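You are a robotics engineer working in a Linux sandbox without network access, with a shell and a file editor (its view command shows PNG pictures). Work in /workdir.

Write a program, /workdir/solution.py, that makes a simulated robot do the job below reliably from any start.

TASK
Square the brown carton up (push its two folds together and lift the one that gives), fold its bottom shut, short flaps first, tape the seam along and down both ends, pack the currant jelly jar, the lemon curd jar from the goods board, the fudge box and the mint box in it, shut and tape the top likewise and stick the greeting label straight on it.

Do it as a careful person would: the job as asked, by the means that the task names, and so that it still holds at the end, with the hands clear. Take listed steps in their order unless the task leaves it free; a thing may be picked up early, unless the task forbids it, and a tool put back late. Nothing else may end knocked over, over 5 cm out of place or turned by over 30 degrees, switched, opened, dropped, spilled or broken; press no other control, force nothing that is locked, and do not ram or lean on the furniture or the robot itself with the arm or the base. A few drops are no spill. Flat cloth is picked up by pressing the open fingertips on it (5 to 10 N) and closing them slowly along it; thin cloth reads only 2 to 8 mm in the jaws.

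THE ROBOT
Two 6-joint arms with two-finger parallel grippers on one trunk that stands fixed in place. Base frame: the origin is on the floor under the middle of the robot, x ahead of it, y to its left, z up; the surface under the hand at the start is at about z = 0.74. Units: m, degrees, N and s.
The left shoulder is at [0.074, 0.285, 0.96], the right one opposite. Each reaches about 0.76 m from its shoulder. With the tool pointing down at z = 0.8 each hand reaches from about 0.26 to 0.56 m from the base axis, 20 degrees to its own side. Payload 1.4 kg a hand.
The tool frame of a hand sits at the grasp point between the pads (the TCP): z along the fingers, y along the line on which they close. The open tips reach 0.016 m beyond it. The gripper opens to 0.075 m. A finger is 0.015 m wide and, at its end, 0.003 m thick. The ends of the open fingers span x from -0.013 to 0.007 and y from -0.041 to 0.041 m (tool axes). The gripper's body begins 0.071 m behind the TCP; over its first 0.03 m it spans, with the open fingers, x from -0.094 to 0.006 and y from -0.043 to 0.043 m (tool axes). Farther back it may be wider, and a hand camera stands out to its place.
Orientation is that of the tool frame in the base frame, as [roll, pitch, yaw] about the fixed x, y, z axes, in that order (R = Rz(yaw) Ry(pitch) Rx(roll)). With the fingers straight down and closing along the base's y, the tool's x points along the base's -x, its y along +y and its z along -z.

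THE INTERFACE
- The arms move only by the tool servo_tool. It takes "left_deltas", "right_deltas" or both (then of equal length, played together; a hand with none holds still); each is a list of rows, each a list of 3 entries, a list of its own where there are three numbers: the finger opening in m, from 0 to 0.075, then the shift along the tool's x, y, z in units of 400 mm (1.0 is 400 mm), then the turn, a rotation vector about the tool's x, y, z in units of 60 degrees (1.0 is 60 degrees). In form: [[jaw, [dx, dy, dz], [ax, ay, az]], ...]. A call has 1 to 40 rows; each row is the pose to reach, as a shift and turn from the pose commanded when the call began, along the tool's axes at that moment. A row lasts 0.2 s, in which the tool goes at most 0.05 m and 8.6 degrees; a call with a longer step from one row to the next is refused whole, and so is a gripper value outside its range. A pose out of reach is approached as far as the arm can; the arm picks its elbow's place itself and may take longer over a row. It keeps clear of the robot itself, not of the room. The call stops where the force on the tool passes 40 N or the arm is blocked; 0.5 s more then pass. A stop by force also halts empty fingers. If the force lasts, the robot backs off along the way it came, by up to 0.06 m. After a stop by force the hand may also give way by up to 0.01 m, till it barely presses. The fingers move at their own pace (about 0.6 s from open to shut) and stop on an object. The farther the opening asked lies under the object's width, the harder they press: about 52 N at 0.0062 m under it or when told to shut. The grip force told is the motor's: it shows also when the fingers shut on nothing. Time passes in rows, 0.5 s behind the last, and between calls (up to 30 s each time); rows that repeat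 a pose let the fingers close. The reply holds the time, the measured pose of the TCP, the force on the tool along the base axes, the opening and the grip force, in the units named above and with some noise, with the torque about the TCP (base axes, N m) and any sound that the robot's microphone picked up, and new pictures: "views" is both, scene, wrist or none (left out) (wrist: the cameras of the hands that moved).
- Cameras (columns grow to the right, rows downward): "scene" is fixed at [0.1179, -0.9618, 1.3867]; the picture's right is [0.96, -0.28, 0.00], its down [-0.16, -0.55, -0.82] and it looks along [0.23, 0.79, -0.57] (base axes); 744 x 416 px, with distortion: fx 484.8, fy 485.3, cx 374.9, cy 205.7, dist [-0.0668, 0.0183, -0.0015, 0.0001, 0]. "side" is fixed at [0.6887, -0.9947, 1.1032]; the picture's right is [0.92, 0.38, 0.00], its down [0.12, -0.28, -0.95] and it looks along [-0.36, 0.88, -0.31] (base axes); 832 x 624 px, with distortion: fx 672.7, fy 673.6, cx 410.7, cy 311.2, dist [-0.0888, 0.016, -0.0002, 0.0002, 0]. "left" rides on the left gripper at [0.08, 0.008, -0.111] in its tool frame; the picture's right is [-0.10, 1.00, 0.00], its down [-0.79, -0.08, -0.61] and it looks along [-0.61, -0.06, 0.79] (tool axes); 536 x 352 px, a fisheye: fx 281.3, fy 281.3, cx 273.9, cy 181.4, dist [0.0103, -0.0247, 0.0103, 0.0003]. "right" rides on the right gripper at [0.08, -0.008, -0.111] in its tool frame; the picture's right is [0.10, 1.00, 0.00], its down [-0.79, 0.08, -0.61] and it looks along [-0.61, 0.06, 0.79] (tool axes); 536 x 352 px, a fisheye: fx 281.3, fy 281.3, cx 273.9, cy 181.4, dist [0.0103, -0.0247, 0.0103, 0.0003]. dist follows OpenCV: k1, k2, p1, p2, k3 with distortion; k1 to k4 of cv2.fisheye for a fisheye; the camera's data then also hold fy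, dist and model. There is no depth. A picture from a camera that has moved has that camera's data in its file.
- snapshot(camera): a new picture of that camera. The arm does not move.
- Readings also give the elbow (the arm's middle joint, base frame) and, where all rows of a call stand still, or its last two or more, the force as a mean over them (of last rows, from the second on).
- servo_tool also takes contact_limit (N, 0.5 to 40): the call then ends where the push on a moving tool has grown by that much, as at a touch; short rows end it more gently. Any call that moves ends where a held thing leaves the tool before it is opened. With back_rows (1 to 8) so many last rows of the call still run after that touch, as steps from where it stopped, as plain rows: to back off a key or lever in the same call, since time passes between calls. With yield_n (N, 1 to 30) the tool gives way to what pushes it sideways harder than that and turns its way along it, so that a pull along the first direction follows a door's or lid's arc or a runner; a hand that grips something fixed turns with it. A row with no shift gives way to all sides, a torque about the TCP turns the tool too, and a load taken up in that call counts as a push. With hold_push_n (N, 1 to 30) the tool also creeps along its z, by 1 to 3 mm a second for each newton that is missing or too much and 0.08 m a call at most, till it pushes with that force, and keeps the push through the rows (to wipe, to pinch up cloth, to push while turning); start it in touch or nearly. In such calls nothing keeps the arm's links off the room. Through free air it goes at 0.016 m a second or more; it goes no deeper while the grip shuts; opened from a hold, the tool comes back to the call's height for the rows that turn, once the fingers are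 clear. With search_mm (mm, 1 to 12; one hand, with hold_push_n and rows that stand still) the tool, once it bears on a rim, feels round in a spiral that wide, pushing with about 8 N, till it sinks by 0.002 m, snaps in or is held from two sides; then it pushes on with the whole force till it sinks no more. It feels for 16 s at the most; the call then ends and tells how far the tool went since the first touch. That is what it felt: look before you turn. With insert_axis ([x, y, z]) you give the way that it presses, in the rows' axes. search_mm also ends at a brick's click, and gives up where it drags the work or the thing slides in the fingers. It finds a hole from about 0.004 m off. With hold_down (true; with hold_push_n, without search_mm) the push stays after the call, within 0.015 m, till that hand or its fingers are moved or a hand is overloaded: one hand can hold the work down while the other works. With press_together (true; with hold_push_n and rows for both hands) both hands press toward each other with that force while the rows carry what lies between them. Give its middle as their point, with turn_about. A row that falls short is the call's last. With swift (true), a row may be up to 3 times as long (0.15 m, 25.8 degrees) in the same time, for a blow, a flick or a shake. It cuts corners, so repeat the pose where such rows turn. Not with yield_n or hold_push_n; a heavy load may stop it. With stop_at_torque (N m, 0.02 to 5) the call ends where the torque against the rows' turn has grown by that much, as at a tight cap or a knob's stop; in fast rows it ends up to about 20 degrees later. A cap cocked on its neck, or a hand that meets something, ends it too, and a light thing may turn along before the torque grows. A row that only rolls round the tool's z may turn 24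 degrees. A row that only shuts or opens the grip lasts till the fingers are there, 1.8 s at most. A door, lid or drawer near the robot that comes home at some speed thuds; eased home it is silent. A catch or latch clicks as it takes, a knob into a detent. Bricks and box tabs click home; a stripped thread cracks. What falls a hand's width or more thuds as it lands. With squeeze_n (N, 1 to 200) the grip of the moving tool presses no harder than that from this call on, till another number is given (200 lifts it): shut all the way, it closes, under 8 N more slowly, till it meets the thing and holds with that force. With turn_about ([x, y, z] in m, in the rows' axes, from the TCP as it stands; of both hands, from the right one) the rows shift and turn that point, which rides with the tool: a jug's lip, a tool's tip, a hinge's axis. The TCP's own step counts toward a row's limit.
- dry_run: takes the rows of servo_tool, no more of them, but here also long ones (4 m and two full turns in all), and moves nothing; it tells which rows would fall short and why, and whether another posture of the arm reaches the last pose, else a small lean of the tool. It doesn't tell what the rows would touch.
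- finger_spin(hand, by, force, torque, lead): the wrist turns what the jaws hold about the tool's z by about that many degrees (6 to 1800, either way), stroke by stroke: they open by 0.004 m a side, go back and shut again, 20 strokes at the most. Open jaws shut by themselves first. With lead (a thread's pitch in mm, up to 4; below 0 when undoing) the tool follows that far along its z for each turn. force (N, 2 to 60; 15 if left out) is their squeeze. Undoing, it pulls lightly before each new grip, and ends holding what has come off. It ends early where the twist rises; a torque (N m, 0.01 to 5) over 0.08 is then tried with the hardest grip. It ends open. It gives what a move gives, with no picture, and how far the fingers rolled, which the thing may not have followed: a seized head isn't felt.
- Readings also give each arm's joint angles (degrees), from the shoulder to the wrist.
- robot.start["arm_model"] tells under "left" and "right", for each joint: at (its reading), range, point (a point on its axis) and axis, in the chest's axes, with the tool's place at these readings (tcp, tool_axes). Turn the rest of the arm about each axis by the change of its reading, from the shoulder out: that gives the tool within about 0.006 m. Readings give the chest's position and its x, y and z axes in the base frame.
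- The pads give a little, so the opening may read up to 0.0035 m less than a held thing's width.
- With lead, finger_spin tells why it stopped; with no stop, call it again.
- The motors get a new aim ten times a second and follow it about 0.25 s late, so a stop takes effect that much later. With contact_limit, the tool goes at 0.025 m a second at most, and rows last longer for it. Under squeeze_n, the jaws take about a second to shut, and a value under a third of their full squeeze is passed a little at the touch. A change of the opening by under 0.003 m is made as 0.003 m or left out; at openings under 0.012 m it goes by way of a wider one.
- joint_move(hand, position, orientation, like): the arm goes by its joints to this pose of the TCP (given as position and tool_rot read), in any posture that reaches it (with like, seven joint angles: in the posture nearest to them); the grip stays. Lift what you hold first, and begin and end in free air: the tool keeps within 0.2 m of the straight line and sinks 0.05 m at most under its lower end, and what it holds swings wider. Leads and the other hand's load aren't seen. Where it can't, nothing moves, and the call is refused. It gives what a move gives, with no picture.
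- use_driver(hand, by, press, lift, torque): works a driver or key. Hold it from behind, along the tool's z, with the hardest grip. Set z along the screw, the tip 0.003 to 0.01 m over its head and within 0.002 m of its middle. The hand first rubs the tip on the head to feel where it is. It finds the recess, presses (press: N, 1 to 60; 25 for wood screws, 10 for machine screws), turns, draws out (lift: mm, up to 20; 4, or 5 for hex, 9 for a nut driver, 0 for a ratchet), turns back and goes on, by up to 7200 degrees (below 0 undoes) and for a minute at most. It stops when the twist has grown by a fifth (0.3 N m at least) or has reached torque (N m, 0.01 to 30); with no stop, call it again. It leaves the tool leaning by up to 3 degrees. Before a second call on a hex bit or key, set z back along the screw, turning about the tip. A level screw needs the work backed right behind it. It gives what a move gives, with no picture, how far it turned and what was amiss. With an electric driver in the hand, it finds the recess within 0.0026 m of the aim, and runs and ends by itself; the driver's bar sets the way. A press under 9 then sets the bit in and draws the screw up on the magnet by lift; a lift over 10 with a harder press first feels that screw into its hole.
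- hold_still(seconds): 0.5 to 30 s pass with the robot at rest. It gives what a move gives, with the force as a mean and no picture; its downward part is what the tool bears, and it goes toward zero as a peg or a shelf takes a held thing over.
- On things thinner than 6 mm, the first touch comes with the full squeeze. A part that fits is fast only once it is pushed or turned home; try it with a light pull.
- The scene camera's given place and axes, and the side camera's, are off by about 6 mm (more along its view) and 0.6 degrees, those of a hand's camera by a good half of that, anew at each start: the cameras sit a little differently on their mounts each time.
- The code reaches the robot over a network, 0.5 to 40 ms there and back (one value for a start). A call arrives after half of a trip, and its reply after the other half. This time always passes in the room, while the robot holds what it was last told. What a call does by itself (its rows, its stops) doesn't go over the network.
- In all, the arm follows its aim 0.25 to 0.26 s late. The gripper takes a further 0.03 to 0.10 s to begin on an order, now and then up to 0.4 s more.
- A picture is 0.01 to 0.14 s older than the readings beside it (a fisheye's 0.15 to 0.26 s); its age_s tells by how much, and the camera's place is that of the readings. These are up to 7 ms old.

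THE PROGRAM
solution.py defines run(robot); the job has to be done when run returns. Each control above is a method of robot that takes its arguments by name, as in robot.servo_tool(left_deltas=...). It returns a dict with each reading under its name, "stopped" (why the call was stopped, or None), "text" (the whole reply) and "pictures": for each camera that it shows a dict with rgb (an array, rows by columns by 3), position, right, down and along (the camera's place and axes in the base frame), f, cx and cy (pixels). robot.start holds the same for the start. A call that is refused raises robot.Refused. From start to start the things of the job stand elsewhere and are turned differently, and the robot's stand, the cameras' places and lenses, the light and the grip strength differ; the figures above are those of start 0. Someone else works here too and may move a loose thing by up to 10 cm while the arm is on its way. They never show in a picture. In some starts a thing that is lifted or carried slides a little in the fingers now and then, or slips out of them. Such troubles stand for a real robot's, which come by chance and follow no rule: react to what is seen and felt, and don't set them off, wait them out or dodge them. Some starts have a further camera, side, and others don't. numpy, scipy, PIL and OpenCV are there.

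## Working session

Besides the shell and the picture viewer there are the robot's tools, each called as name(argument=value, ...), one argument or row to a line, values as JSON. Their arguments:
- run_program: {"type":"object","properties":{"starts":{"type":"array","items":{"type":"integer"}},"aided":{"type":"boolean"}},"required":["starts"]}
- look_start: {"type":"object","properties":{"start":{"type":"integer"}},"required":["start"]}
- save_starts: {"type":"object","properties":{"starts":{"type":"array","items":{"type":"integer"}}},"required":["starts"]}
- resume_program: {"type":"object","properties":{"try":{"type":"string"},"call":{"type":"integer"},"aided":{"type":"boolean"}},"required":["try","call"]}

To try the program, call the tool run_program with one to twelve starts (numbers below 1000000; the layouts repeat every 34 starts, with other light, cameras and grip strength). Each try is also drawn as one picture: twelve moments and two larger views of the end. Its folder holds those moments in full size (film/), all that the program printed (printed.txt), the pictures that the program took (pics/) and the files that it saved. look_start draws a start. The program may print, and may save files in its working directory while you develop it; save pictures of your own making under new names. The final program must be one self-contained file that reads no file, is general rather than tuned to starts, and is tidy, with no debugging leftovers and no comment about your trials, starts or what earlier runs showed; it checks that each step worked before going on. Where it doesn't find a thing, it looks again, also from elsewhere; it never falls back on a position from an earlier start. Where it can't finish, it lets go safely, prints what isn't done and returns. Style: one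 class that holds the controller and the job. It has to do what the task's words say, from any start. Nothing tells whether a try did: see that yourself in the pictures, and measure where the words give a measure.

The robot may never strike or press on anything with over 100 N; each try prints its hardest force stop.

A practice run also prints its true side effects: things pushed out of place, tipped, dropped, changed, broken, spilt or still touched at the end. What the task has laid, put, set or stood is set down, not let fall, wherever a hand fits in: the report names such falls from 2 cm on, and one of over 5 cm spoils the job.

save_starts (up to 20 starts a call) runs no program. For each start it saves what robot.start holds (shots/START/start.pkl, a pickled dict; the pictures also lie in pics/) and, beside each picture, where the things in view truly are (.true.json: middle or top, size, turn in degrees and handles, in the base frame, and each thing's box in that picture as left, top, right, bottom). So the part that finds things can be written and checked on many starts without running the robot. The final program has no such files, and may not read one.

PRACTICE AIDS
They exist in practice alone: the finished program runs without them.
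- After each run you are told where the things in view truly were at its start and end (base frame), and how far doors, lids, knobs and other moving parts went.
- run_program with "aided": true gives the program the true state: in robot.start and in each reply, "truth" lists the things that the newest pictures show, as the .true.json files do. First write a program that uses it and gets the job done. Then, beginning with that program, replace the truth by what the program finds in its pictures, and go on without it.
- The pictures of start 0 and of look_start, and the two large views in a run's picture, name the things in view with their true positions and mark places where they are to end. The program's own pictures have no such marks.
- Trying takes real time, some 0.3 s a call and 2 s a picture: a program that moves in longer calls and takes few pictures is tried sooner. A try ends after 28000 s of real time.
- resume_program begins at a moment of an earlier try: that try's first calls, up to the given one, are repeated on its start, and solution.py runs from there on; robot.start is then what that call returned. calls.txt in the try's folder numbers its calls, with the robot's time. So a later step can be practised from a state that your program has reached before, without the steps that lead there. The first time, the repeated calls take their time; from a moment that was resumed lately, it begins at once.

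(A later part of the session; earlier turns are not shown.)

run_program(
  starts=[36,39,42,43],
  aided=true,
)

```text
start 36: the program ran to its end; ended at 333 s after 181 calls; force stops 0; side effects: none; picture: runs/083_start36/film.png
truly, at the start (base frame, m): brown carton middle [0.469, -0.221, 0.742], turned -98.0 degrees; currant jelly jar middle [0.504, 0.144, 0.784], turned -90.0 degrees; brown carton inside top [0.425, -0.214, 0.818], turned -98.0 degrees; lemon curd jar middle [0.503, 0.054, 0.784], turned -90.0 degrees; fudge box middle [0.409, 0.144, 0.769], turned -90.0 degrees; mint box middle [0.408, 0.054, 0.769], turned -90.0 degrees; greeting label middle [0.635, 0.065, 0.815], turned -111.0 degrees; brown carton left bottom flap middle [0.389, -0.178, 0.748], turned to 0.0 degrees (shut 90.0, open 0.0); brown carton front bottom flap middle [0.381, -0.207, 0.742], turned to 0.0 degrees (shut 90.0, open 0.0); brown carton left wall middle [0.473, -0.191, 0.748], turned to 2.0 degrees (shut 90.0, open 0.0); brown carton back bottom flap middle [0.359, -0.356, 0.751], turned to 0.0 degrees (shut 90.0, open 0.0); brown carton right bottom flap middle [0.358, -0.386, 0.744], turned to -0.0 degrees (shut 90.0, open 0.0); brown carton left top flap middle [0.557, -0.203, 0.748], turned to 0.0 degrees (shut 90.0, open 0.0); brown carton back wall middle [0.447, -0.369, 0.751], turned to 178.0 degrees (shut 90.0, open 0.0); brown carton front top flap middle [0.557, -0.234, 0.742], turned to 0.0 degrees (shut 90.0, open 0.0); goods board middle [0.456, 0.099, 0.744], turned -90.0 degrees
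truly, at the end (base frame, m): brown carton middle [0.469, -0.221, 0.742], turned -98.0 degrees; currant jelly jar middle [0.504, 0.144, 0.784], turned -90.0 degrees; brown carton inside top [0.425, -0.214, 0.818], turned -98.0 degrees; lemon curd jar middle [0.503, 0.054, 0.784], turned -90.0 degrees; fudge box middle [0.409, 0.144, 0.769], turned -90.0 degrees; mint box middle [0.408, 0.054, 0.769], turned -90.0 degrees; greeting label middle [0.635, 0.065, 0.815], turned -111.0 degrees; red tape gun middle [0.335, -0.578, 0.769], turned 29.0 degrees; goods board middle [0.456, 0.099, 0.744], turned -90.0 degrees; brown carton right bottom flap middle [0.358, -0.386, 0.744], turned to -0.0 degrees (shut 90.0, open 0.0); label feeder middle [0.659, 0.056, 0.777], turned -111.0 degrees; brown carton right wall middle [0.442, -0.399, 0.744], turned to 2.0 degrees (shut 90.0, open 0.0); brown carton back bottom flap middle [0.359, -0.356, 0.751], turned to 0.0 degrees (shut 90.0, open 0.0); brown carton back wall middle [0.447, -0.369, 0.751], turned to 178.0 degrees (shut 90.0, open 0.0); brown carton right top flap middle [0.526, -0.411, 0.744], turned to -0.0 degrees (shut 90.0, open 0.0); brown carton left bottom flap middle [0.389, -0.178, 0.748], turned to 0.0 degrees (shut 90.0, open 0.0)
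truly, parts that move: brown carton left bottom flap turns from 90 (shut) to 0 (open) degrees: 0 at the start, 0 to 0 on the way, 0 at the end; brown carton front bottom flap turns from 90 (shut) to 0 (open) degrees: 0 at the start, 0 to 0 on the way, 0 at the end; brown carton left wall turns from 90 (shut) to 0 (open) degrees: 2 at the start, 2 to 2 on the way, 2 at the end; brown carton back bottom flap turns from 90 (shut) to 0 (open) degrees: 0 at the start, 0 to 0 on the way, 0 at the end; brown carton right bottom flap turns from 90 (shut) to 0 (open) degrees: -0 at the start, -0 to -0 on the way, -0 at the end; brown carton left top flap turns from 90 (shut) to 0 (open) degrees: 0 at the start, 0 to 0 on the way, 0 at the end; brown carton back wall turns from 90 (shut) to 0 (open) degrees: 178 at the start, 178 to 178 on the way, 178 at the end; brown carton front top flap turns from 90 (shut) to 0 (open) degrees: 0 at the start, 0 to 0 on the way, 0 at the end
-0 0 0] turn -0.0 roller [0 0 0] truth centre[2 -4 0] handle[-126 -28 29]
[71] 141s gauge fit 0.40 hub [-0 0 0] turn -0.0 roller [0 0 0] truth centre[-2 6 -3] handle[-129 -18 28]
[74] 144s gauge fit 0.41 hub [-0 0 0] turn -0.0 roller [0 0 0] truth centre[1 5 -2] handle[-126 -18 27]
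[85] 164s on table
[86] 164s gauge fit 0.40 hub [-0 0 0] turn -0.0 roller [0 0 0] truth centre[1 -4 1] handle[-126 -27 29]
[88] 167s gauge fit 0.43 hub [-0 0 0] turn -0.0 roller [0 0 0] truth centre[0 -4 -0] handle[-126 -28 29]
[90] 173s gauge fit 0.40 hub [-0 0 0] turn -0.0 roller [0 0 0] truth centre[-3 7 -3] handle[-130 -17 28]
[95] 180s gauge fit 0.46 hub [-1 -0 3] turn 4.8 roller [-1 -0 -6] truth centre[0 5 -10] handle[-126 -19 13]
[106] 200s on table
[107] 200s gauge fit 0.38 hub [-0 0 0] turn -0.0 roller [0 0 0] truth centre[1 -4 1] handle[-126 -28 29]
[109] 204s gauge fit 0.46 hub [-1 0 4] turn 4.5 roller [-2 0 -4] truth centre[1 -4 -7] handle[-126 -28 14]
[111] 210s gauge fit 0.38 hub [0 0 0] turn 0.0 roller [0 0 0] truth centre[-1 7 -10] handle[-128 -18 13]
[114] 214s gauge fit 0.48 hub [6 -0 0] turn -1.6 roller [6 -0 3] truth centre[1 4 -10] handle[-126 -20 16]
[126] 236s on table
[127] 236s gauge fit 0.30 hub [-0 0 0] turn -0.0 roller [0 0 0] truth centre[2 -3 2] handle[-125 -28 30]
[129] 239s gauge fit 0.37 hub [-0 0 0] turn -0.0 roller [0 0 0] truth centre[0 -4 2] handle[-126 -29 30]
[131] 245s gauge fit 0.33 hub [-0 0 0] turn -0.0 roller [0 0 0] truth centre[-1 8 -1] handle[-129 -18 28]
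[134] 248s gauge fit 0.41 hub [-0 0 0] turn -0.0 roller [0 0 0] truth centre[0 5 -2] handle[-126 -20 27]
[146] 270s on table
[147] 270s gauge fit 0.40 hub [-0 0 0] turn -0.0 roller [0 0 0] truth centre[1 -4 1] handle[-126 -27 29]
[149] 273s gauge fit 0.45 hub [-0 0 0] turn -0.0 roller [0 0 0] truth centre[0 -5 -1] handle[-126 -29 29]
[151] 280s gauge fit 0.42 hub [-0 0 0] turn -0.0 roller [0 0 0] truth centre[-3 7 -3] handle[-130 -17 28]
[154] 283s gauge fit 0.46 hub [-0 -0 3] turn 4.4 roller [-1 -0 -5] truth centre[-0 4 -10] handle[-127 -20 13]
[166] 305s on table
[167] 305s gauge fit 0.29 hub [-0 0 0] turn -0.0 roller [0 0 0] truth centre[-0 -3 1] handle[-127 -29 29]
[169] 308s gauge fit 0.44 hub [-0 0 0] turn -0.0 roller [0 0 0] truth centre[-0 -4 -0] handle[-126 -29 28]
[171] 314s gauge fit 0.35 hub [-0 0 0] turn -0.0 roller [0 0 0] truth centre[-3 8 -2] handle[-130 -17 28]
[174] 317s gauge fit 0.42 hub [-0 0 0] turn -0.0 roller [0 0 0] truth centre[2 4 -3] handle[-125 -21 27]

start 39: the program ran to its end; ended at 302 s after 165 calls; force stops 0; side effects: none; picture: runs/083_start39/film.png
truly, at the start (base frame, m): brown carton middle [0.472, -0.186, 0.742], turned -101.0 degrees; currant jelly jar middle [0.401, 0.062, 0.784], turned 115.0 degrees; brown carton inside top [0.429, -0.177, 0.818], turned -101.0 degrees; lemon curd jar middle [0.363, 0.144, 0.784], turned 115.0 degrees; fudge box middle [0.487, 0.102, 0.769], turned 115.0 degrees; mint box middle [0.449, 0.184, 0.769], turned 115.0 degrees; greeting label middle [0.596, 0.1, 0.815], turned -92.0 degrees; brown carton left bottom flap middle [0.395, -0.14, 0.748], turned to 0.0 degrees (shut 90.0, open 0.0); brown carton front bottom flap middle [0.385, -0.169, 0.742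], turned to 0.0 degrees (shut 90.0, open 0.0); brown carton back bottom flap middle [0.356, -0.316, 0.751], turned to 0.0 degrees (shut 90.0, open 0.0); brown carton left wall middle [0.478, -0.157, 0.748], turned to 2.0 degrees (shut 90.0, open 0.0); brown carton right bottom flap middle [0.353, -0.346, 0.744], turned to -0.0 degrees (shut 90.0, open 0.0); brown carton back wall middle [0.443, -0.333, 0.751], turned to 178.0 degrees (shut 90.0, open 0.0); brown carton right wall middle [0.437, -0.363, 0.744], turned to 2.0 degrees (shut 90.0, open 0.0); brown carton left top flap middle [0.562, -0.174, 0.748], turned to 0.0 degrees (shut 90.0, open 0.0); brown carton front top flap middle [0.559, -0.204, 0.742], turned to 0.0 degrees (shut 90.0, open 0.0)
truly, at the end (base frame, m): brown carton middle [0.472, -0.186, 0.742], turned -101.0 degrees; currant jelly jar middle [0.401, 0.062, 0.784], turned 115.0 degrees; brown carton inside top [0.429, -0.177, 0.818], turned -101.0 degrees; lemon curd jar middle [0.363, 0.144, 0.784], turned 115.0 degrees; fudge box middle [0.487, 0.102, 0.769], turned 115.0 degrees; mint box middle [0.449, 0.184, 0.769], turned 115.0 degrees; greeting label middle [0.596, 0.1, 0.815], turned -92.0 degrees; red tape gun middle [0.31, -0.549, 0.769], turned 23.0 degrees; goods board middle [0.424, 0.123, 0.744], turned 115.0 degrees; label feeder middle [0.622, 0.099, 0.777], turned -92.0 degrees; brown carton right bottom flap middle [0.353, -0.346, 0.744], turned to -0.0 degrees (shut 90.0, open 0.0); brown carton right wall middle [0.437, -0.363, 0.744], turned to 2.0 degrees (shut 90.0, open 0.0); brown carton back bottom flap middle [0.356, -0.316, 0.751], turned to 0.0 degrees (shut 90.0, open 0.0); brown carton left bottom flap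 middle [0.395, -0.14, 0.748], turned to 0.0 degrees (shut 90.0, open 0.0); brown carton back wall middle [0.443, -0.333, 0.751], turned to 178.0 degrees (shut 90.0, open 0.0); brown carton left wall middle [0.478, -0.157, 0.748], turned to 2.0 degrees (shut 90.0, open 0.0)
truly, parts that move: brown carton left bottom flap turns from 90 (shut) to 0 (open) degrees: 0 at the start, 0 to 0 on the way, 0 at the end; brown carton front bottom flap turns from 90 (shut) to 0 (open) degrees: 0 at the start, 0 to 0 on the way, 0 at the end; brown carton back bottom flap turns from 90 (shut) to 0 (open) degrees: 0 at the start, 0 to 0 on the way, 0 at the end; brown carton left wall turns from 90 (shut) to 0 (open) degrees: 2 at the start, 2 to 2 on the way, 2 at the end; brown carton right bottom flap turns from 90 (shut) to 0 (open) degrees: -0 at the start, -0 to -0 on the way, -0 at the end; brown carton back wall turns from 90 (shut) to 0 (open) degrees: 178 at the start, 178 to 178 on the way, 178 at the end; brown carton right wall turns from 90 (shut) to 0 (open) degrees: 2 at the start, 2 to 2 on the way, 2 at the end; brown carton left top flap turns from 90 (shut) to 0 (open) degrees: 0 at the start, 0 to 0 on the way, 0 at the end
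 0 0] truth centre[-2 -2 -3] handle[-129 -27 27]
[53] 110s gauge fit 0.46 hub [-0 -0 -1] turn 1.2 roller [-0 0 -3] truth centre[-5 4 -6] handle[-132 -21 24]
[56] 113s gauge fit 0.62 hub [0 -0 1] turn -1.1 roller [0 -0 3] truth centre[-4 -0 -5] handle[-131 -22 26]
[68] 133s on table
[69] 133s gauge fit 0.52 hub [-0 0 4] turn -0.8 roller [-0 -0 5] truth centre[-2 -2 -1] handle[-129 -26 28]
[71] 136s gauge fit 0.51 hub [-3 -0 -2] turn 7.0 roller [-3 0 -15] truth centre[-0 -2 -5] handle[-127 -26 14]
[73] 142s gauge fit 0.45 hub [-0 -0 0] turn 0.0 roller [-0 0 -0] truth centre[-1 3 -9] handle[-128 -20 15]
[76] 145s gauge fit 0.51 hub [3 0 -1] turn -3.4 roller [3 0 6] truth centre[-3 -0 -6] handle[-130 -22 22]
[88] 167s on table
[89] 167s gauge fit 0.52 hub [1 0 4] turn -1.0 roller [1 0 6] truth centre[-2 -2 -1] handle[-129 -25 28]
[91] 170s gauge fit 0.43 hub [0 0 0] turn 0.0 roller [0 0 -0] truth centre[-3 -3 -3] handle[-130 -26 28]
[93] 177s gauge fit 0.48 hub [0 -0 1] turn 0.2 roller [0 -0 0] truth centre[-6 3 -5] handle[-133 -21 25]
[97] 182s gauge fit 0.65 hub [3 -0 -2] turn 3.7 roller [3 0 -9] truth centre[-2 -0 -5] handle[-128 -23 19]
[109] 204s on table
[110] 204s gauge fit 0.45 hub [-0 0 0] turn -0.0 roller [0 0 0] truth centre[-3 -2 2] handle[-130 -25 30]
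[112] 207s gauge fit 0.42 hub [-0 0 0] turn -0.0 roller [0 0 0] truth centre[-4 -3 1] handle[-131 -26 29]
[114] 214s gauge fit 0.44 hub [-0 0 0] turn -0.0 roller [0 0 0] truth centre[-5 3 -1] handle[-132 -21 28]
[117] 217s gauge fit 0.63 hub [-0 0 6] turn -0.8 roller [-0 0 7] truth centre[-3 0 -6] handle[-131 -22 24]
[130] 239s on table
[131] 239s gauge fit 0.46 hub [2 0 6] turn -1.5 roller [2 -0 9] truth centre[-3 -2 -2] handle[-129 -25 29]
[133] 242s gauge fit 0.40 hub [-0 0 -0] turn 0.0 roller [0 0 -0] truth centre[-4 -3 -3] handle[-130 -26 28]
[135] 249s gauge fit 0.47 hub [1 0 -6] turn 2.5 roller [1 0 -11] truth centre[-6 3 -6] handle[-133 -21 29]
[138] 252s gauge fit 0.57 hub [-0 0 -0] turn 0.4 roller [-0 0 -1] truth centre[-4 0 -6] handle[-131 -23 29]
[149] 272s on table
[150] 272s gauge fit 0.45 hub [0 -0 4] turn -1.5 roller [0 -0 7] truth centre[-3 -2 -2] handle[-130 -25 28]
[152] 275s gauge fit 0.37 hub [-0 -0 0] turn 0.0 roller [0 0 0] truth centre[-3 -3 -3] handle[-130 -26 28]
[154] 282s gauge fit 0.47 hub [-1 0 -1] turn 1.8 roller [-1 0 -4] truth centre[-6 2 -7] handle[-133 -22 22]
[157] 285s gauge fit 0.61 hub [1 -0 1] turn -1.4 roller [1 0 4] truth centre[-4 -0 -6] handle[-131 -23 25]

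start 42: the program ran to its end; ended at 308 s after 165 calls; force stops 0; side effects: none; picture: runs/083_start42/film.png
truly, at the start (base frame, m): brown carton middle [0.501, -0.069, 0.742], turned -99.0 degrees; currant jelly jar middle [0.341, 0.224, 0.784], turned 7.0 degrees; brown carton inside top [0.457, -0.062, 0.818], turned -99.0 degrees; lemon curd jar middle [0.431, 0.235, 0.784], turned 7.0 degrees; fudge box middle [0.354, 0.129, 0.769], turned 7.0 degrees; mint box middle [0.443, 0.141, 0.769], turned 7.0 degrees; greeting label middle [0.684, 0.122, 0.815], turned -78.0 degrees; brown carton front bottom flap middle [0.413, -0.055, 0.742], turned to 0.1 degrees (shut 90.0, open 0.0); brown carton left bottom flap middle [0.422, -0.026, 0.748], turned to 0.0 degrees (shut 90.0, open 0.0); goods board middle [0.392, 0.183, 0.744], turned 7.0 degrees; brown carton back bottom flap middle [0.389, -0.203, 0.751], turned to 0.0 degrees (shut 90.0, open 0.0); brown carton right bottom flap middle [0.388, -0.233, 0.744], turned to -0.0 degrees (shut 90.0, open 0.0); brown carton left wall middle [0.506, -0.04, 0.748], turned to 2.0 degrees (shut 90.0, open 0.0); brown carton back wall middle [0.477, -0.217, 0.751], turned to 178.0 degrees (shut 90.0, open 0.0); brown carton right wall middle [0.472, -0.247, 0.744], turned to 2.0 degrees (shut 90.0, open 0.0); brown carton left top flap middle [0.59, -0.053, 0.748], turned to 0.0 degrees (shut 90.0, open 0.0)
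truly, at the end (base frame, m): brown carton middle [0.501, -0.069, 0.742], turned -99.0 degrees; currant jelly jar middle [0.341, 0.224, 0.784], turned 7.0 degrees; brown carton inside top [0.457, -0.062, 0.818], turned -99.0 degrees; lemon curd jar middle [0.431, 0.235, 0.784], turned 7.0 degrees; fudge box middle [0.354, 0.129, 0.769], turned 7.0 degrees; mint box middle [0.443, 0.141, 0.769], turned 7.0 degrees; greeting label middle [0.684, 0.122, 0.815], turned -78.0 degrees; red tape gun middle [0.347, -0.53, 0.769], turned 31.0 degrees; goods board middle [0.392, 0.183, 0.744], turned 7.0 degrees; brown carton left bottom flap middle [0.422, -0.026, 0.748], turned to 0.0 degrees (shut 90.0, open 0.0); brown carton left wall middle [0.506, -0.04, 0.748], turned to 2.0 degrees (shut 90.0, open 0.0); brown carton front bottom flap middle [0.413, -0.055, 0.742], turned to 0.1 degrees (shut 90.0, open 0.0); brown carton left top flap middle [0.59, -0.053, 0.748], turned to 0.0 degrees (shut 90.0, open 0.0); brown carton front top flap middle [0.589, -0.084, 0.742], turned to 0.1 degrees (shut 90.0, open 0.0); label feeder middle [0.71, 0.127, 0.777], turned -78.0 degrees; brown carton right bottom flap middle [0.388, -0.233, 0.744], turned to -0.0 degrees (shut 90.0, open 0.0)
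truly, parts that move: brown carton front bottom flap turns from 90 (shut) to 0 (open) degrees: 0.1 at the start, 0.1 to 0.1 on the way, 0.1 at the end; brown carton left bottom flap turns from 90 (shut) to 0 (open) degrees: 0 at the start, 0 to 0 on the way, 0 at the end; brown carton back bottom flap turns from 90 (shut) to 0 (open) degrees: 0 at the start, 0 to 0 on the way, 0 at the end; brown carton right bottom flap turns from 90 (shut) to 0 (open) degrees: -0 at the start, -0 to -0 on the way, -0 at the end; brown carton left wall turns from 90 (shut) to 0 (open) degrees: 2 at the start, 2 to 2 on the way, 2 at the end; brown carton back wall turns from 90 (shut) to 0 (open) degrees: 178 at the start, 178 to 178 on the way, 178 at the end; brown carton right wall turns from 90 (shut) to 0 (open) degrees: 2 at the start, 2 to 2 on the way, 2 at the end; brown carton left top flap turns from 90 (shut) to 0 (open) degrees: 0 at the start, 0 to 0 on the way, 0 at the end
-0 0 0] turn -0.0 roller [0 0 0] truth centre[-0 -5 -2] handle[-128 -28 27]
[49] 105s gauge fit 0.38 hub [-0 0 0] turn -0.0 roller [0 0 0] truth centre[-4 5 -4] handle[-131 -19 26]
[52] 108s gauge fit 0.53 hub [1 -0 4] turn -1.5 roller [1 -0 7] truth centre[-3 -1 -7] handle[-130 -23 25]
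[63] 128s on table
[64] 128s gauge fit 0.41 hub [-0 0 0] turn -0.0 roller [0 0 0] truth centre[1 -3 2] handle[-126 -27 30]
[66] 131s gauge fit 0.38 hub [-0 0 0] turn -0.0 roller [0 0 0] truth centre[1 -4 -4] handle[-126 -28 32]
[68] 138s gauge fit 0.38 hub [-0 0 0] turn -0.0 roller [0 0 0] truth centre[-5 6 -10] handle[-130 -19 34]
[72] 143s gauge fit 0.44 hub [-0 0 0] turn -0.0 roller [0 0 0] truth centre[3 -1 -8] handle[-123 -23 33]
[87] 169s on table
[88] 169s gauge fit 0.50 hub [-1 -0 -6] turn 1.9 roller [-1 -0 -9] truth centre[3 -3 6] handle[-125 -26 31]
[90] 172s gauge fit 0.37 hub [-0 0 0] turn 0.0 roller [-0 0 0] truth centre[1 -4 3] handle[-126 -27 30]
[92] 179s gauge fit 0.43 hub [-0 0 0] turn 0.0 roller [-0 0 0] truth centre[-2 5 1] handle[-129 -20 28]
[95] 182s gauge fit 0.57 hub [2 0 10] turn -2.7 roller [2 -0 15] truth centre[-3 0 -7] handle[-130 -23 24]
[107] 204s on table
[108] 204s gauge fit 0.37 hub [-0 0 0] turn -0.0 roller [0 0 0] truth centre[1 -2 1] handle[-126 -26 29]
[110] 207s gauge fit 0.39 hub [-0 0 0] turn -0.0 roller [0 0 0] truth centre[-0 -4 -1] handle[-127 -28 28]
[112] 213s gauge fit 0.37 hub [-0 0 0] turn -0.0 roller [0 0 0] truth centre[-5 5 -3] handle[-132 -19 26]
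[116] 218s gauge fit 0.48 hub [4 0 3] turn 0.3 roller [4 0 3] truth centre[-3 -1 -8] handle[-130 -23 22]
[128] 240s on table
[129] 240s gauge fit 0.36 hub [-0 0 0] turn -0.0 roller [0 0 0] truth centre[1 -3 3] handle[-126 -26 31]
[131] 244s gauge fit 0.42 hub [-0 0 0] turn -0.0 roller [0 0 0] truth centre[-0 -4 1] handle[-127 -28 30]
[133] 250s gauge fit 0.39 hub [-0 0 0] turn -0.0 roller [0 0 0] truth centre[-5 4 -2] handle[-132 -21 27]
[136] 254s gauge fit 0.52 hub [0 0 7] turn -0.9 roller [0 0 8] truth centre[-2 1 -7] handle[-129 -23 24]
[149] 278s on table
[150] 278s gauge fit 0.38 hub [-0 0 0] turn -0.0 roller [0 0 0] truth centre[1 -3 0] handle[-125 -26 28]
[152] 281s gauge fit 0.36 hub [-0 0 0] turn -0.0 roller [0 0 0] truth centre[-1 -5 -1] handle[-128 -28 27]
[154] 287s gauge fit 0.39 hub [-0 0 0] turn -0.0 roller [0 0 0] truth centre[-4 5 -4] handle[-131 -19 26]
[157] 290s gauge fit 0.52 hub [1 -0 5] turn -1.1 roller [1 -0 6] truth centre[-3 -1 -7] handle[-130 -23 24]

start 43: the program ran to its end; ended at 338 s after 188 calls; force stops 0; side effects: none; picture: runs/083_start43/film.png
truly, at the start (base frame, m): brown carton middle [0.45, -0.252, 0.742], turned -107.0 degrees; currant jelly jar middle [0.251, -0.058, 0.784], turned 87.0 degrees; brown carton inside top [0.407, -0.238, 0.818], turned -107.0 degrees; lemon curd jar middle [0.256, 0.032, 0.784], turned 87.0 degrees; fudge box middle [0.345, -0.063, 0.769], turned 87.0 degrees; mint box middle [0.351, 0.027, 0.769], turned 87.0 degrees; greeting label middle [0.541, 0.032, 0.815], turned -120.0 degrees; brown carton front bottom flap middle [0.365, -0.225, 0.742], turned to 0.0 degrees (shut 90.0, open 0.0); brown carton left bottom flap middle [0.378, -0.198, 0.748],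 turned to 0.0 degrees (shut 90.0, open 0.0); brown carton back bottom flap middle [0.32, -0.368, 0.751], turned to 0.0 degrees (shut 90.0, open 0.0); brown carton right bottom flap middle [0.315, -0.398, 0.744], turned to -0.0 degrees (shut 90.0, open 0.0); brown carton left wall middle [0.459, -0.223, 0.748], turned to 2.0 degrees (shut 90.0, open 0.0); brown carton back wall middle [0.405, -0.395, 0.751], turned to 178.0 degrees (shut 90.0, open 0.0); brown carton right wall middle [0.396, -0.424, 0.744], turned to 2.0 degrees (shut 90.0, open 0.0); brown carton left top flap middle [0.54, -0.248, 0.748], turned to 0.0 degrees (shut 90.0, open 0.0); brown carton front top flap middle [0.535, -0.278, 0.742], turned to 0.0 degrees (shut 90.0, open 0.0)
truly, at the end (base frame, m): brown carton middle [0.45, -0.252, 0.742], turned -107.0 degrees; currant jelly jar middle [0.251, -0.058, 0.784], turned 87.0 degrees; brown carton inside top [0.407, -0.238, 0.818], turned -107.0 degrees; lemon curd jar middle [0.256, 0.032, 0.784], turned 87.0 degrees; fudge box middle [0.345, -0.063, 0.769], turned 87.0 degrees; mint box middle [0.351, 0.027, 0.769], turned 87.0 degrees; greeting label middle [0.541, 0.032, 0.815], turned -120.0 degrees; red tape gun middle [0.312, -0.651, 0.769], turned 20.0 degrees; brown carton right bottom flap middle [0.315, -0.398, 0.744], turned to -0.0 degrees (shut 90.0, open 0.0); brown carton right wall middle [0.396, -0.424, 0.744], turned to 2.0 degrees (shut 90.0, open 0.0); brown carton back bottom flap middle [0.32, -0.368, 0.751], turned to 0.0 degrees (shut 90.0, open 0.0); brown carton back wall middle [0.405, -0.395, 0.751], turned to 178.0 degrees (shut 90.0, open 0.0); brown carton right top flap middle [0.477, -0.449, 0.744], turned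 to -0.0 degrees (shut 90.0, open 0.0); brown carton back top flap middle [0.49, -0.421, 0.751], turned to 0.0 degrees (shut 90.0, open 0.0)
truly, parts that move: brown carton front bottom flap turns from 90 (shut) to 0 (open) degrees: 0 at the start, 0 to 0 on the way, 0 at the end; brown carton left bottom flap turns from 90 (shut) to 0 (open) degrees: 0 at the start, 0 to 0 on the way, 0 at the end; brown carton back bottom flap turns from 90 (shut) to 0 (open) degrees: 0 at the start, 0 to 0 on the way, 0 at the end; brown carton right bottom flap turns from 90 (shut) to 0 (open) degrees: -0 at the start, -0 to -0 on the way, -0 at the end; brown carton left wall turns from 90 (shut) to 0 (open) degrees: 2 at the start, 2 to 2 on the way, 2 at the end; brown carton back wall turns from 90 (shut) to 0 (open) degrees: 178 at the start, 178 to 178 on the way, 178 at the end; brown carton right wall turns from 90 (shut) to 0 (open) degrees: 2 at the start, 2 to 2 on the way, 2 at the end; brown carton left top flap turns from 90 (shut) to 0 (open) degrees: 0 at the start, 0 to 0 on the way, 0 at the end
] handle[-122 -25 30]
[71] 137s gauge fit 0.33 hub [-0 0 0] turn -0.0 roller [0 0 0] truth centre[4 -1 1] handle[-123 -25 29]
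[73] 143s gauge fit 0.40 hub [-0 0 0] turn -0.0 roller [0 0 0] truth centre[-5 5 -7] handle[-131 -21 23]
[76] 146s gauge fit 0.45 hub [2 -0 7] turn -2.2 roller [2 -0 11] truth centre[-7 3 -12] handle[-133 -21 22]
[91] 174s on table
[92] 174s gauge fit 0.40 hub [-0 0 0] turn -0.0 roller [0 0 0] truth centre[4 -0 1] handle[-122 -25 29]
[94] 177s gauge fit 0.34 hub [-0 0 0] turn -0.0 roller [0 0 0] truth centre[5 0 -1] handle[-123 -25 27]
[96] 183s gauge fit 0.43 hub [-0 0 0] turn -0.0 roller [0 0 0] truth centre[-6 4 -9] handle[-132 -21 21]
[99] 187s gauge fit 0.44 hub [-0 0 0] turn -0.0 roller [0 0 0] truth centre[-4 3 -8] handle[-131 -22 22]
[113] 211s on table
[114] 211s gauge fit 0.42 hub [-0 0 0] turn -0.0 roller [0 0 0] truth centre[4 -0 3] handle[-124 -25 31]
[116] 214s gauge fit 0.39 hub [-0 0 0] turn -0.0 roller [0 0 0] truth centre[3 -0 2] handle[-124 -25 31]
[118] 220s gauge fit 0.40 hub [-0 0 0] turn -0.0 roller [0 0 0] truth centre[-6 5 -6] handle[-133 -20 24]
[122] 225s gauge fit 0.43 hub [-0 0 0] turn -0.0 roller [0 0 0] truth centre[-6 3 -6] handle[-133 -21 24]
[137] 252s on table
[138] 252s gauge fit 0.37 hub [-0 0 0] turn -0.0 roller [0 0 0] truth centre[4 -0 1] handle[-122 -26 29]
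[140] 255s gauge fit 0.32 hub [-0 0 0] turn -0.0 roller [0 0 0] truth centre[3 -0 0] handle[-123 -25 28]
[142] 262s gauge fit 0.41 hub [-0 0 0] turn -0.0 roller [0 0 0] truth centre[-5 5 -8] handle[-131 -20 22]
[145] 265s gauge fit 0.46 hub [1 0 6] turn -2.2 roller [1 -0 10] truth centre[-6 3 -11] handle[-133 -21 22]
[156] 284s on table
[157] 284s gauge fit 0.37 hub [-0 0 0] turn -0.0 roller [0 0 0] truth centre[5 -0 1] handle[-122 -25 29]
[160] 287s TROUBLE cycle Unfinished('the tape gun has slipped out of the right hand') ['cycle:14', 'take_gun:1790', 'line:595', 'play:75', 'play:502', 'send:529', 'lose:549']
[168] 300s found tape gun [331 -629] err [-4 2] 0
[168] 300s fell at [344 -638] lies [331 -629]
[172] 308s on table
[173] 308s gauge fit 0.41 hub [-0 0 0] turn -0.0 roller [0 0 0] truth centre[4 -1 3] handle[-122 -25 31]
[175] 311s gauge fit 0.32 hub [-0 0 0] turn -0.0 roller [0 0 0] truth centre[3 -2 2] handle[-123 -26 31]
[177] 318s gauge fit 0.38 hub [-0 0 0] turn -0.0 roller [0 0 0] truth centre[-5 5 -7] handle[-131 -21 24]
[180] 321s gauge fit 0.42 hub [-0 0 0] turn -0.0 roller [0 0 0] truth centre[-5 3 -6] handle[-131 -21 25]
```

```bash
cd /workdir; cat dev/trial.py; ls runs/083_start36 | head -80; grep -h "gauge fit\|on table" runs/083_start36/log.txt | head -30
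```

```text
"runs the job's steps with checkpoints and compares what is seen with the truth"
import sys;sys.path.insert(0,'/workdir/dev')
from exp import *
from paper import true_frame,TN
import time,traceback
def fmt(v,k=1):return '['+' '.join(f'{x:.0f}' for x in np.ravel(v)*k)+']'
T0=time.time()
class Trial(X):
    last_fit=0;cap=2000;verbose=();seen={}
    def say(s,*a,quiet=False):
        a=(f"[{s.robot.n}] {s.reply['time']:.0f}s"+(f" real {time.time()-T0:.0f} cpu {time.process_time():.0f}" if a[0]=='CK' else ''),*a)
        print(*a,file=open('log.txt','a'))
        if not quiet:print(*a)
    def snap(s,n):
        v=super().snap(n);s.seen={**s.seen,**s.robot.truth};return v
    def true_carton(s):
        t=s.seen;a=[t[k]['now'] if 'back' not in k else 180-t[k]['now'] for k in t if k.endswith('wall')];sh=90-a[0] if a else s.shear
        A,B,bends=[],[],{}
        for k in HINGE:
            n='brown carton'+('' if k=='front' else f' {k} wall')
            if n in t:A.append(s.wall(k,sh)[0][:3,3]);B.append(t[n]['centre'])
            for e in ENDS:
                f=t.get(f'brown carton {k} {e} flap')
                if f:F=s.flap(e,k,f['now'],sh);A+=[F[:3,3],place(F,[0,0,.038])];B+=[f['pivot'],f['centre']];bends[e,k]=f['now']
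        if len(A)<4:return None
        A,B=np.array(A),np.array(B);R=Rotation.align_vectors(B-B.mean(0),A-A.mean(0))[0].as_matrix();F=pose(B.mean(0)-R@A.mean(0),R)
        if F[:3,0]@s.at['carton'][:3,0]<0:F=F@pose(matrix=spin(2,180));bends={(e,OPPOSITE[k]):v for (e,k),v in bends.items()}
        return F,sh,bends
    def compare(s,tag,F=None):
        T=s.true_carton();F=s.at['carton'] if F is None else F
        if T is None:return s.say(tag,'no truth')
        calm=np.abs((F-T[0])[:3,3]).max()<.009 and np.linalg.norm(rotvec(F[:3,:3]@T[0][:3,:3].T))<.05 and s.last_fit>.45 and tag.endswith(('(1)','(2)')) and tag.startswith(('pack','lower_in','crease','fold'))
        s.say(tag,fmt(F[:3,3],1e3),round(heading(F[:3,0])),'err',fmt((F-T[0])[:3,3],1e3),fmt(np.degrees(rotvec(F[:3,:3]@T[0][:3,:3].T))),f'shear {s.shear:.0f}/{T[1]:.0f} fit {s.last_fit:.2f}',
              ' '.join(f'{e[0]}{k[0]}{s.bends[e,k]:.0f}/{v:.0f}' for (e,k),v in T[2].items() if (abs(v)>4 or s.bends[e,k]) and not (e=='bottom' and s.at['carton'][2,2]>-.5 and v>85)),quiet=calm)
    def inspect(s,expected,*a,**k):
        s.seen={};k0=getattr(s,'looks',0);V=[];snap=s.snap
        s.snap=lambda n:V.append(snap(n)) or V[-1]
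        before=dict(shear=s.shear,bends=dict(s.bends),obstacles=dict(s.obstacles))
        try:return super().inspect(expected,*a,**k)
        finally:
            del s.snap;s.compare(f'{sys._getframe(1).f_code.co_name}({len(V)})')
            for v in V:v.fields={}
            pickle.dump(dict(V=V,expected=expected,a=a,k=k,before=before,truth=s.true_carton(),got=s.at['carton']),open(f'look{s.robot.n}.pkl','wb'))
    def locate(s,name,*a):
        s.seen={};F=super().locate(name,*a);s.check(name);return F
    def report(s,name,e):
        s.say('TROUBLE',name,repr(e),[f'{f.name}:{f.lineno}' for f in traceback.extract_tb(e.__traceback__)[1:]]);s.ck(f'trouble{s.robot.n}')
    def confirm(s,views,name,frame,*a):
        F=super().confirm(views,name,frame,*a)
        if frame is not None:
            e=''
            if TN.get(name,name) in s.seen and name!='carton':
                T=true_frame(s.seen,name);G=frame if F is None else F;e=f"err{fmt((G-T)[:2,3],1e3)} {wrap(heading(G[:3,0])-heading(T[:3,0]),SHAPES[name][2] or 1):.0f}"
            s.say('confirm',name,len(views),f'fit {s.fits:.2f}','NO' if F is None else 'moved'+fmt((F-frame)[:2,3],1e3),e,quiet=F is not None)
        return F
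    def gauge_gun(s):
        A=s.load['right'].frame;s.seen={};V=[];snap=s.snap;s.snap=lambda n:V.append(snap(n)) or V[-1]
        try:super().gauge_gun()
        finally:del s.snap
        D=inverse(A)@s.load['right'].frame;t=s.seen.get('red tape gun');W=s.tool('right')@s.load['right'].frame;e=''
        if t:e=f"truth centre{fmt(place(inverse(W),t['centre'])-[-.0333,-.007,.029],1e3)} handle{fmt(place(inverse(W),t['handles'][0]),1e3)}"
        big=np.abs(place(D,ROLLER)-ROLLER).max()>.003
        s.say('gauge',f'fit {s.fits:.2f} hub',fmt(place(D,.029*UP)-.029*UP,1e3),f'turn {np.degrees(rotvec(D[:3,:3]))[1]:.1f} roller',fmt(place(D,ROLLER)-ROLLER,1e3),e,quiet=not big and s.fits>.5 and 'gauge' not in s.verbose)
        V[0].fields={};pickle.dump(dict(V=V[0],tool=s.tool('right'),A=A,got=s.load['right'].frame,t=t),open(f'gauge{s.robot.n}.pkl','wb'))
    def match(s,*a,**k):
        r=super().match(*a,**k);s.fits=r[1];return r
    def check(s,name):
        if TN.get(name,name) in s.seen:
            T=true_frame(s.seen,name);F=s.at[name];s.say('found',name,fmt(F[:2,3],1e3),'err',fmt((F-T)[:2,3],1e3),round(wrap(heading(F[:3,0])-heading(T[:3,0]),SHAPES[name][2] or 1)))
    def look_around(s):
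        s.seen=dict(s.robot.truth);super().look_around();s.compare('flat')
        pickle.dump(dict(edge=s.edge,leaflet=s.obstacles.get('leaflet'),at=s.at,T=s.seen),open('room.pkl','wb'))
    def play(s,paths,**k):
        if s.reply['time']>s.cap:raise TimeoutError
        heard=len(s.sounds);r=super().play(paths,**k);f=sys._getframe(1)
        while f.f_code.co_name in('line','lean','grip','play'):f=f.f_back
        while f.f_code.co_name in('sweep','go','roll','dab','bear','stamp','<genexpr>','hover') :f=f.f_back
        s.say(f'{f.f_code.co_name}:{f.f_lineno}',*[f"{h[0]}{fmt(s.point(h,s.bearing[h]),1e3)} e{fmt(s.miss(h),1e3)} o{np.linalg.norm((s.sent[h]-s.read_pose(h))[:3,3])*1e3:.0f}/{np.degrees(np.linalg.norm(rotvec(s.sent[h][:3,:3]@s.read_pose(h)[:3,:3].T))):.0f} r{np.degrees(np.linalg.norm(rotvec(s.tool(h)[:3,:3]@s.aimed(h)[:3,:3].T))):.0f} w{s.width(h)*1e3:.1f}" for h in paths],*s.sounds[heard:],'' if r else 'STOP '+str(s.reply['stopped']),quiet=r and f.f_code.co_name not in s.verbose)
        return r
    def ck(s,name):
        d={k:v for k,v in s.__dict__.items() if k not in('robot','verbose')};d['n']=s.robot.n;d['truth']=s.robot.truth
        pickle.dump(d,open(name+'.pkl','wb'));s.say('CK',name,quiet=True)
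def trial(robot,ck=None,stop=99,verbose=(),cls=Trial):
    me=os.getcwd().split('_start')[-1]
    if isinstance(ck,dict):ck=ck[int(me)];ck=f"{ck.split('/')[0]}_start{me}/{ck.split('/')[1]}"
    import shutil;shutil.copy('/workdir/dev/packer.py','packer_copy.txt');b=cls(robot,ck);b.verbose=verbose
    for k,(name,step) in list(enumerate(b.steps()))[int(ck.split('/s')[-1])+1 if ck else 0:stop+1]:
        try:
            if not b.attempt(name,step):raise Unfinished('given up')
        except Exception as e:
            b.say('FAILED',name,repr(e),[f'{f.name}:{f.lineno}' for f in traceback.extract_tb(e.__traceback__)[1:]]);b.ck('failed');break
        b.ck(f's{k}')
    return b
calls.txt
film
film.png
gauge107.pkl
gauge109.pkl
gauge111.pkl
gauge114.pkl
gauge127.pkl
gauge129.pkl
gauge131.pkl
gauge134.pkl
gauge147.pkl
gauge149.pkl
gauge151.pkl
gauge154.pkl
gauge167.pkl
gauge169.pkl
gauge171.pkl
gauge174.pkl
gauge46.pkl
gauge48.pkl
gauge50.pkl
gauge54.pkl
gauge67.pkl
gauge69.pkl
gauge71.pkl
gauge74.pkl
gauge86.pkl
gauge88.pkl
gauge90.pkl
gauge95.pkl
log.txt
packer_copy.txt
pics
printed.txt
room.pkl
s0.pkl
solution.py
[45] 95s on table
[46] 95s gauge fit 0.39 hub [-0 0 0] turn -0.0 roller [0 0 0] truth centre[2 -3 2] handle[-125 -27 30]
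[48] 98s gauge fit 0.43 hub [-0 0 0] turn -0.0 roller [0 0 0] truth centre[1 -4 0] handle[-126 -29 30]
[50] 104s gauge fit 0.43 hub [-0 0 0] turn -0.0 roller [0 0 0] truth centre[-2 7 -1] handle[-129 -18 28]
[54] 110s gauge fit 0.44 hub [-0 0 0] turn -0.0 roller [0 0 0] truth centre[-0 5 -2] handle[-127 -19 28]
[66] 131s on table
[67] 131s gauge fit 0.39 hub [-0 0 0] turn -0.0 roller [0 0 0] truth centre[3 -4 2] handle[-124 -28 30]
[69] 134s gauge fit 0.39 hub [-0 0 0] turn -0.0 roller [0 0 0] truth centre[2 -4 0] handle[-126 -28 29]
[71] 141s gauge fit 0.40 hub [-0 0 0] turn -0.0 roller [0 0 0] truth centre[-2 6 -3] handle[-129 -18 28]
[74] 144s gauge fit 0.41 hub [-0 0 0] turn -0.0 roller [0 0 0] truth centre[1 5 -2] handle[-126 -18 27]
[85] 164s on table
[86] 164s gauge fit 0.40 hub [-0 0 0] turn -0.0 roller [0 0 0] truth centre[1 -4 1] handle[-126 -27 29]
[88] 167s gauge fit 0.43 hub [-0 0 0] turn -0.0 roller [0 0 0] truth centre[0 -4 -0] handle[-126 -28 29]
[90] 173s gauge fit 0.40 hub [-0 0 0] turn -0.0 roller [0 0 0] truth centre[-3 7 -3] handle[-130 -17 28]
[95] 180s gauge fit 0.46 hub [-1 -0 3] turn 4.8 roller [-1 -0 -6] truth centre[0 5 -10] handle[-126 -19 13]
[106] 200s on table
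[107] 200s gauge fit 0.38 hub [-0 0 0] turn -0.0 roller [0 0 0] truth centre[1 -4 1] handle[-126 -28 29]
[109] 204s gauge fit 0.46 hub [-1 0 4] turn 4.5 roller [-2 0 -4] truth centre[1 -4 -7] handle[-126 -28 14]
[111] 210s gauge fit 0.38 hub [0 0 0] turn 0.0 roller [0 0 0] truth centre[-1 7 -10] handle[-128 -18 13]
[114] 214s gauge fit 0.48 hub [6 -0 0] turn -1.6 roller [6 -0 3] truth centre[1 4 -10] handle[-126 -20 16]
[126] 236s on table
[127] 236s gauge fit 0.30 hub [-0 0 0] turn -0.0 roller [0 0 0] truth centre[2 -3 2] handle[-125 -28 30]
[129] 239s gauge fit 0.37 hub [-0 0 0] turn -0.0 roller [0 0 0] truth centre[0 -4 2] handle[-126 -29 30]
[131] 245s gauge fit 0.33 hub [-0 0 0] turn -0.0 roller [0 0 0] truth centre[-1 8 -1] handle[-129 -18 28]
[134] 248s gauge fit 0.41 hub [-0 0 0] turn -0.0 roller [0 0 0] truth centre[0 5 -2] handle[-126 -20 27]
[146] 270s on table
[147] 270s gauge fit 0.40 hub [-0 0 0] turn -0.0 roller [0 0 0] truth centre[1 -4 1] handle[-126 -27 29]
[149] 273s gauge fit 0.45 hub [-0 0 0] turn -0.0 roller [0 0 0] truth centre[0 -5 -1] handle[-126 -29 29]
[151] 280s gauge fit 0.42 hub [-0 0 0] turn -0.0 roller [0 0 0] truth centre[-3 7 -3] handle[-130 -17 28]
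[154] 283s gauge fit 0.46 hub [-0 -0 3] turn 4.4 roller [-1 -0 -5] truth centre[-0 4 -10] handle[-127 -20 13]
```

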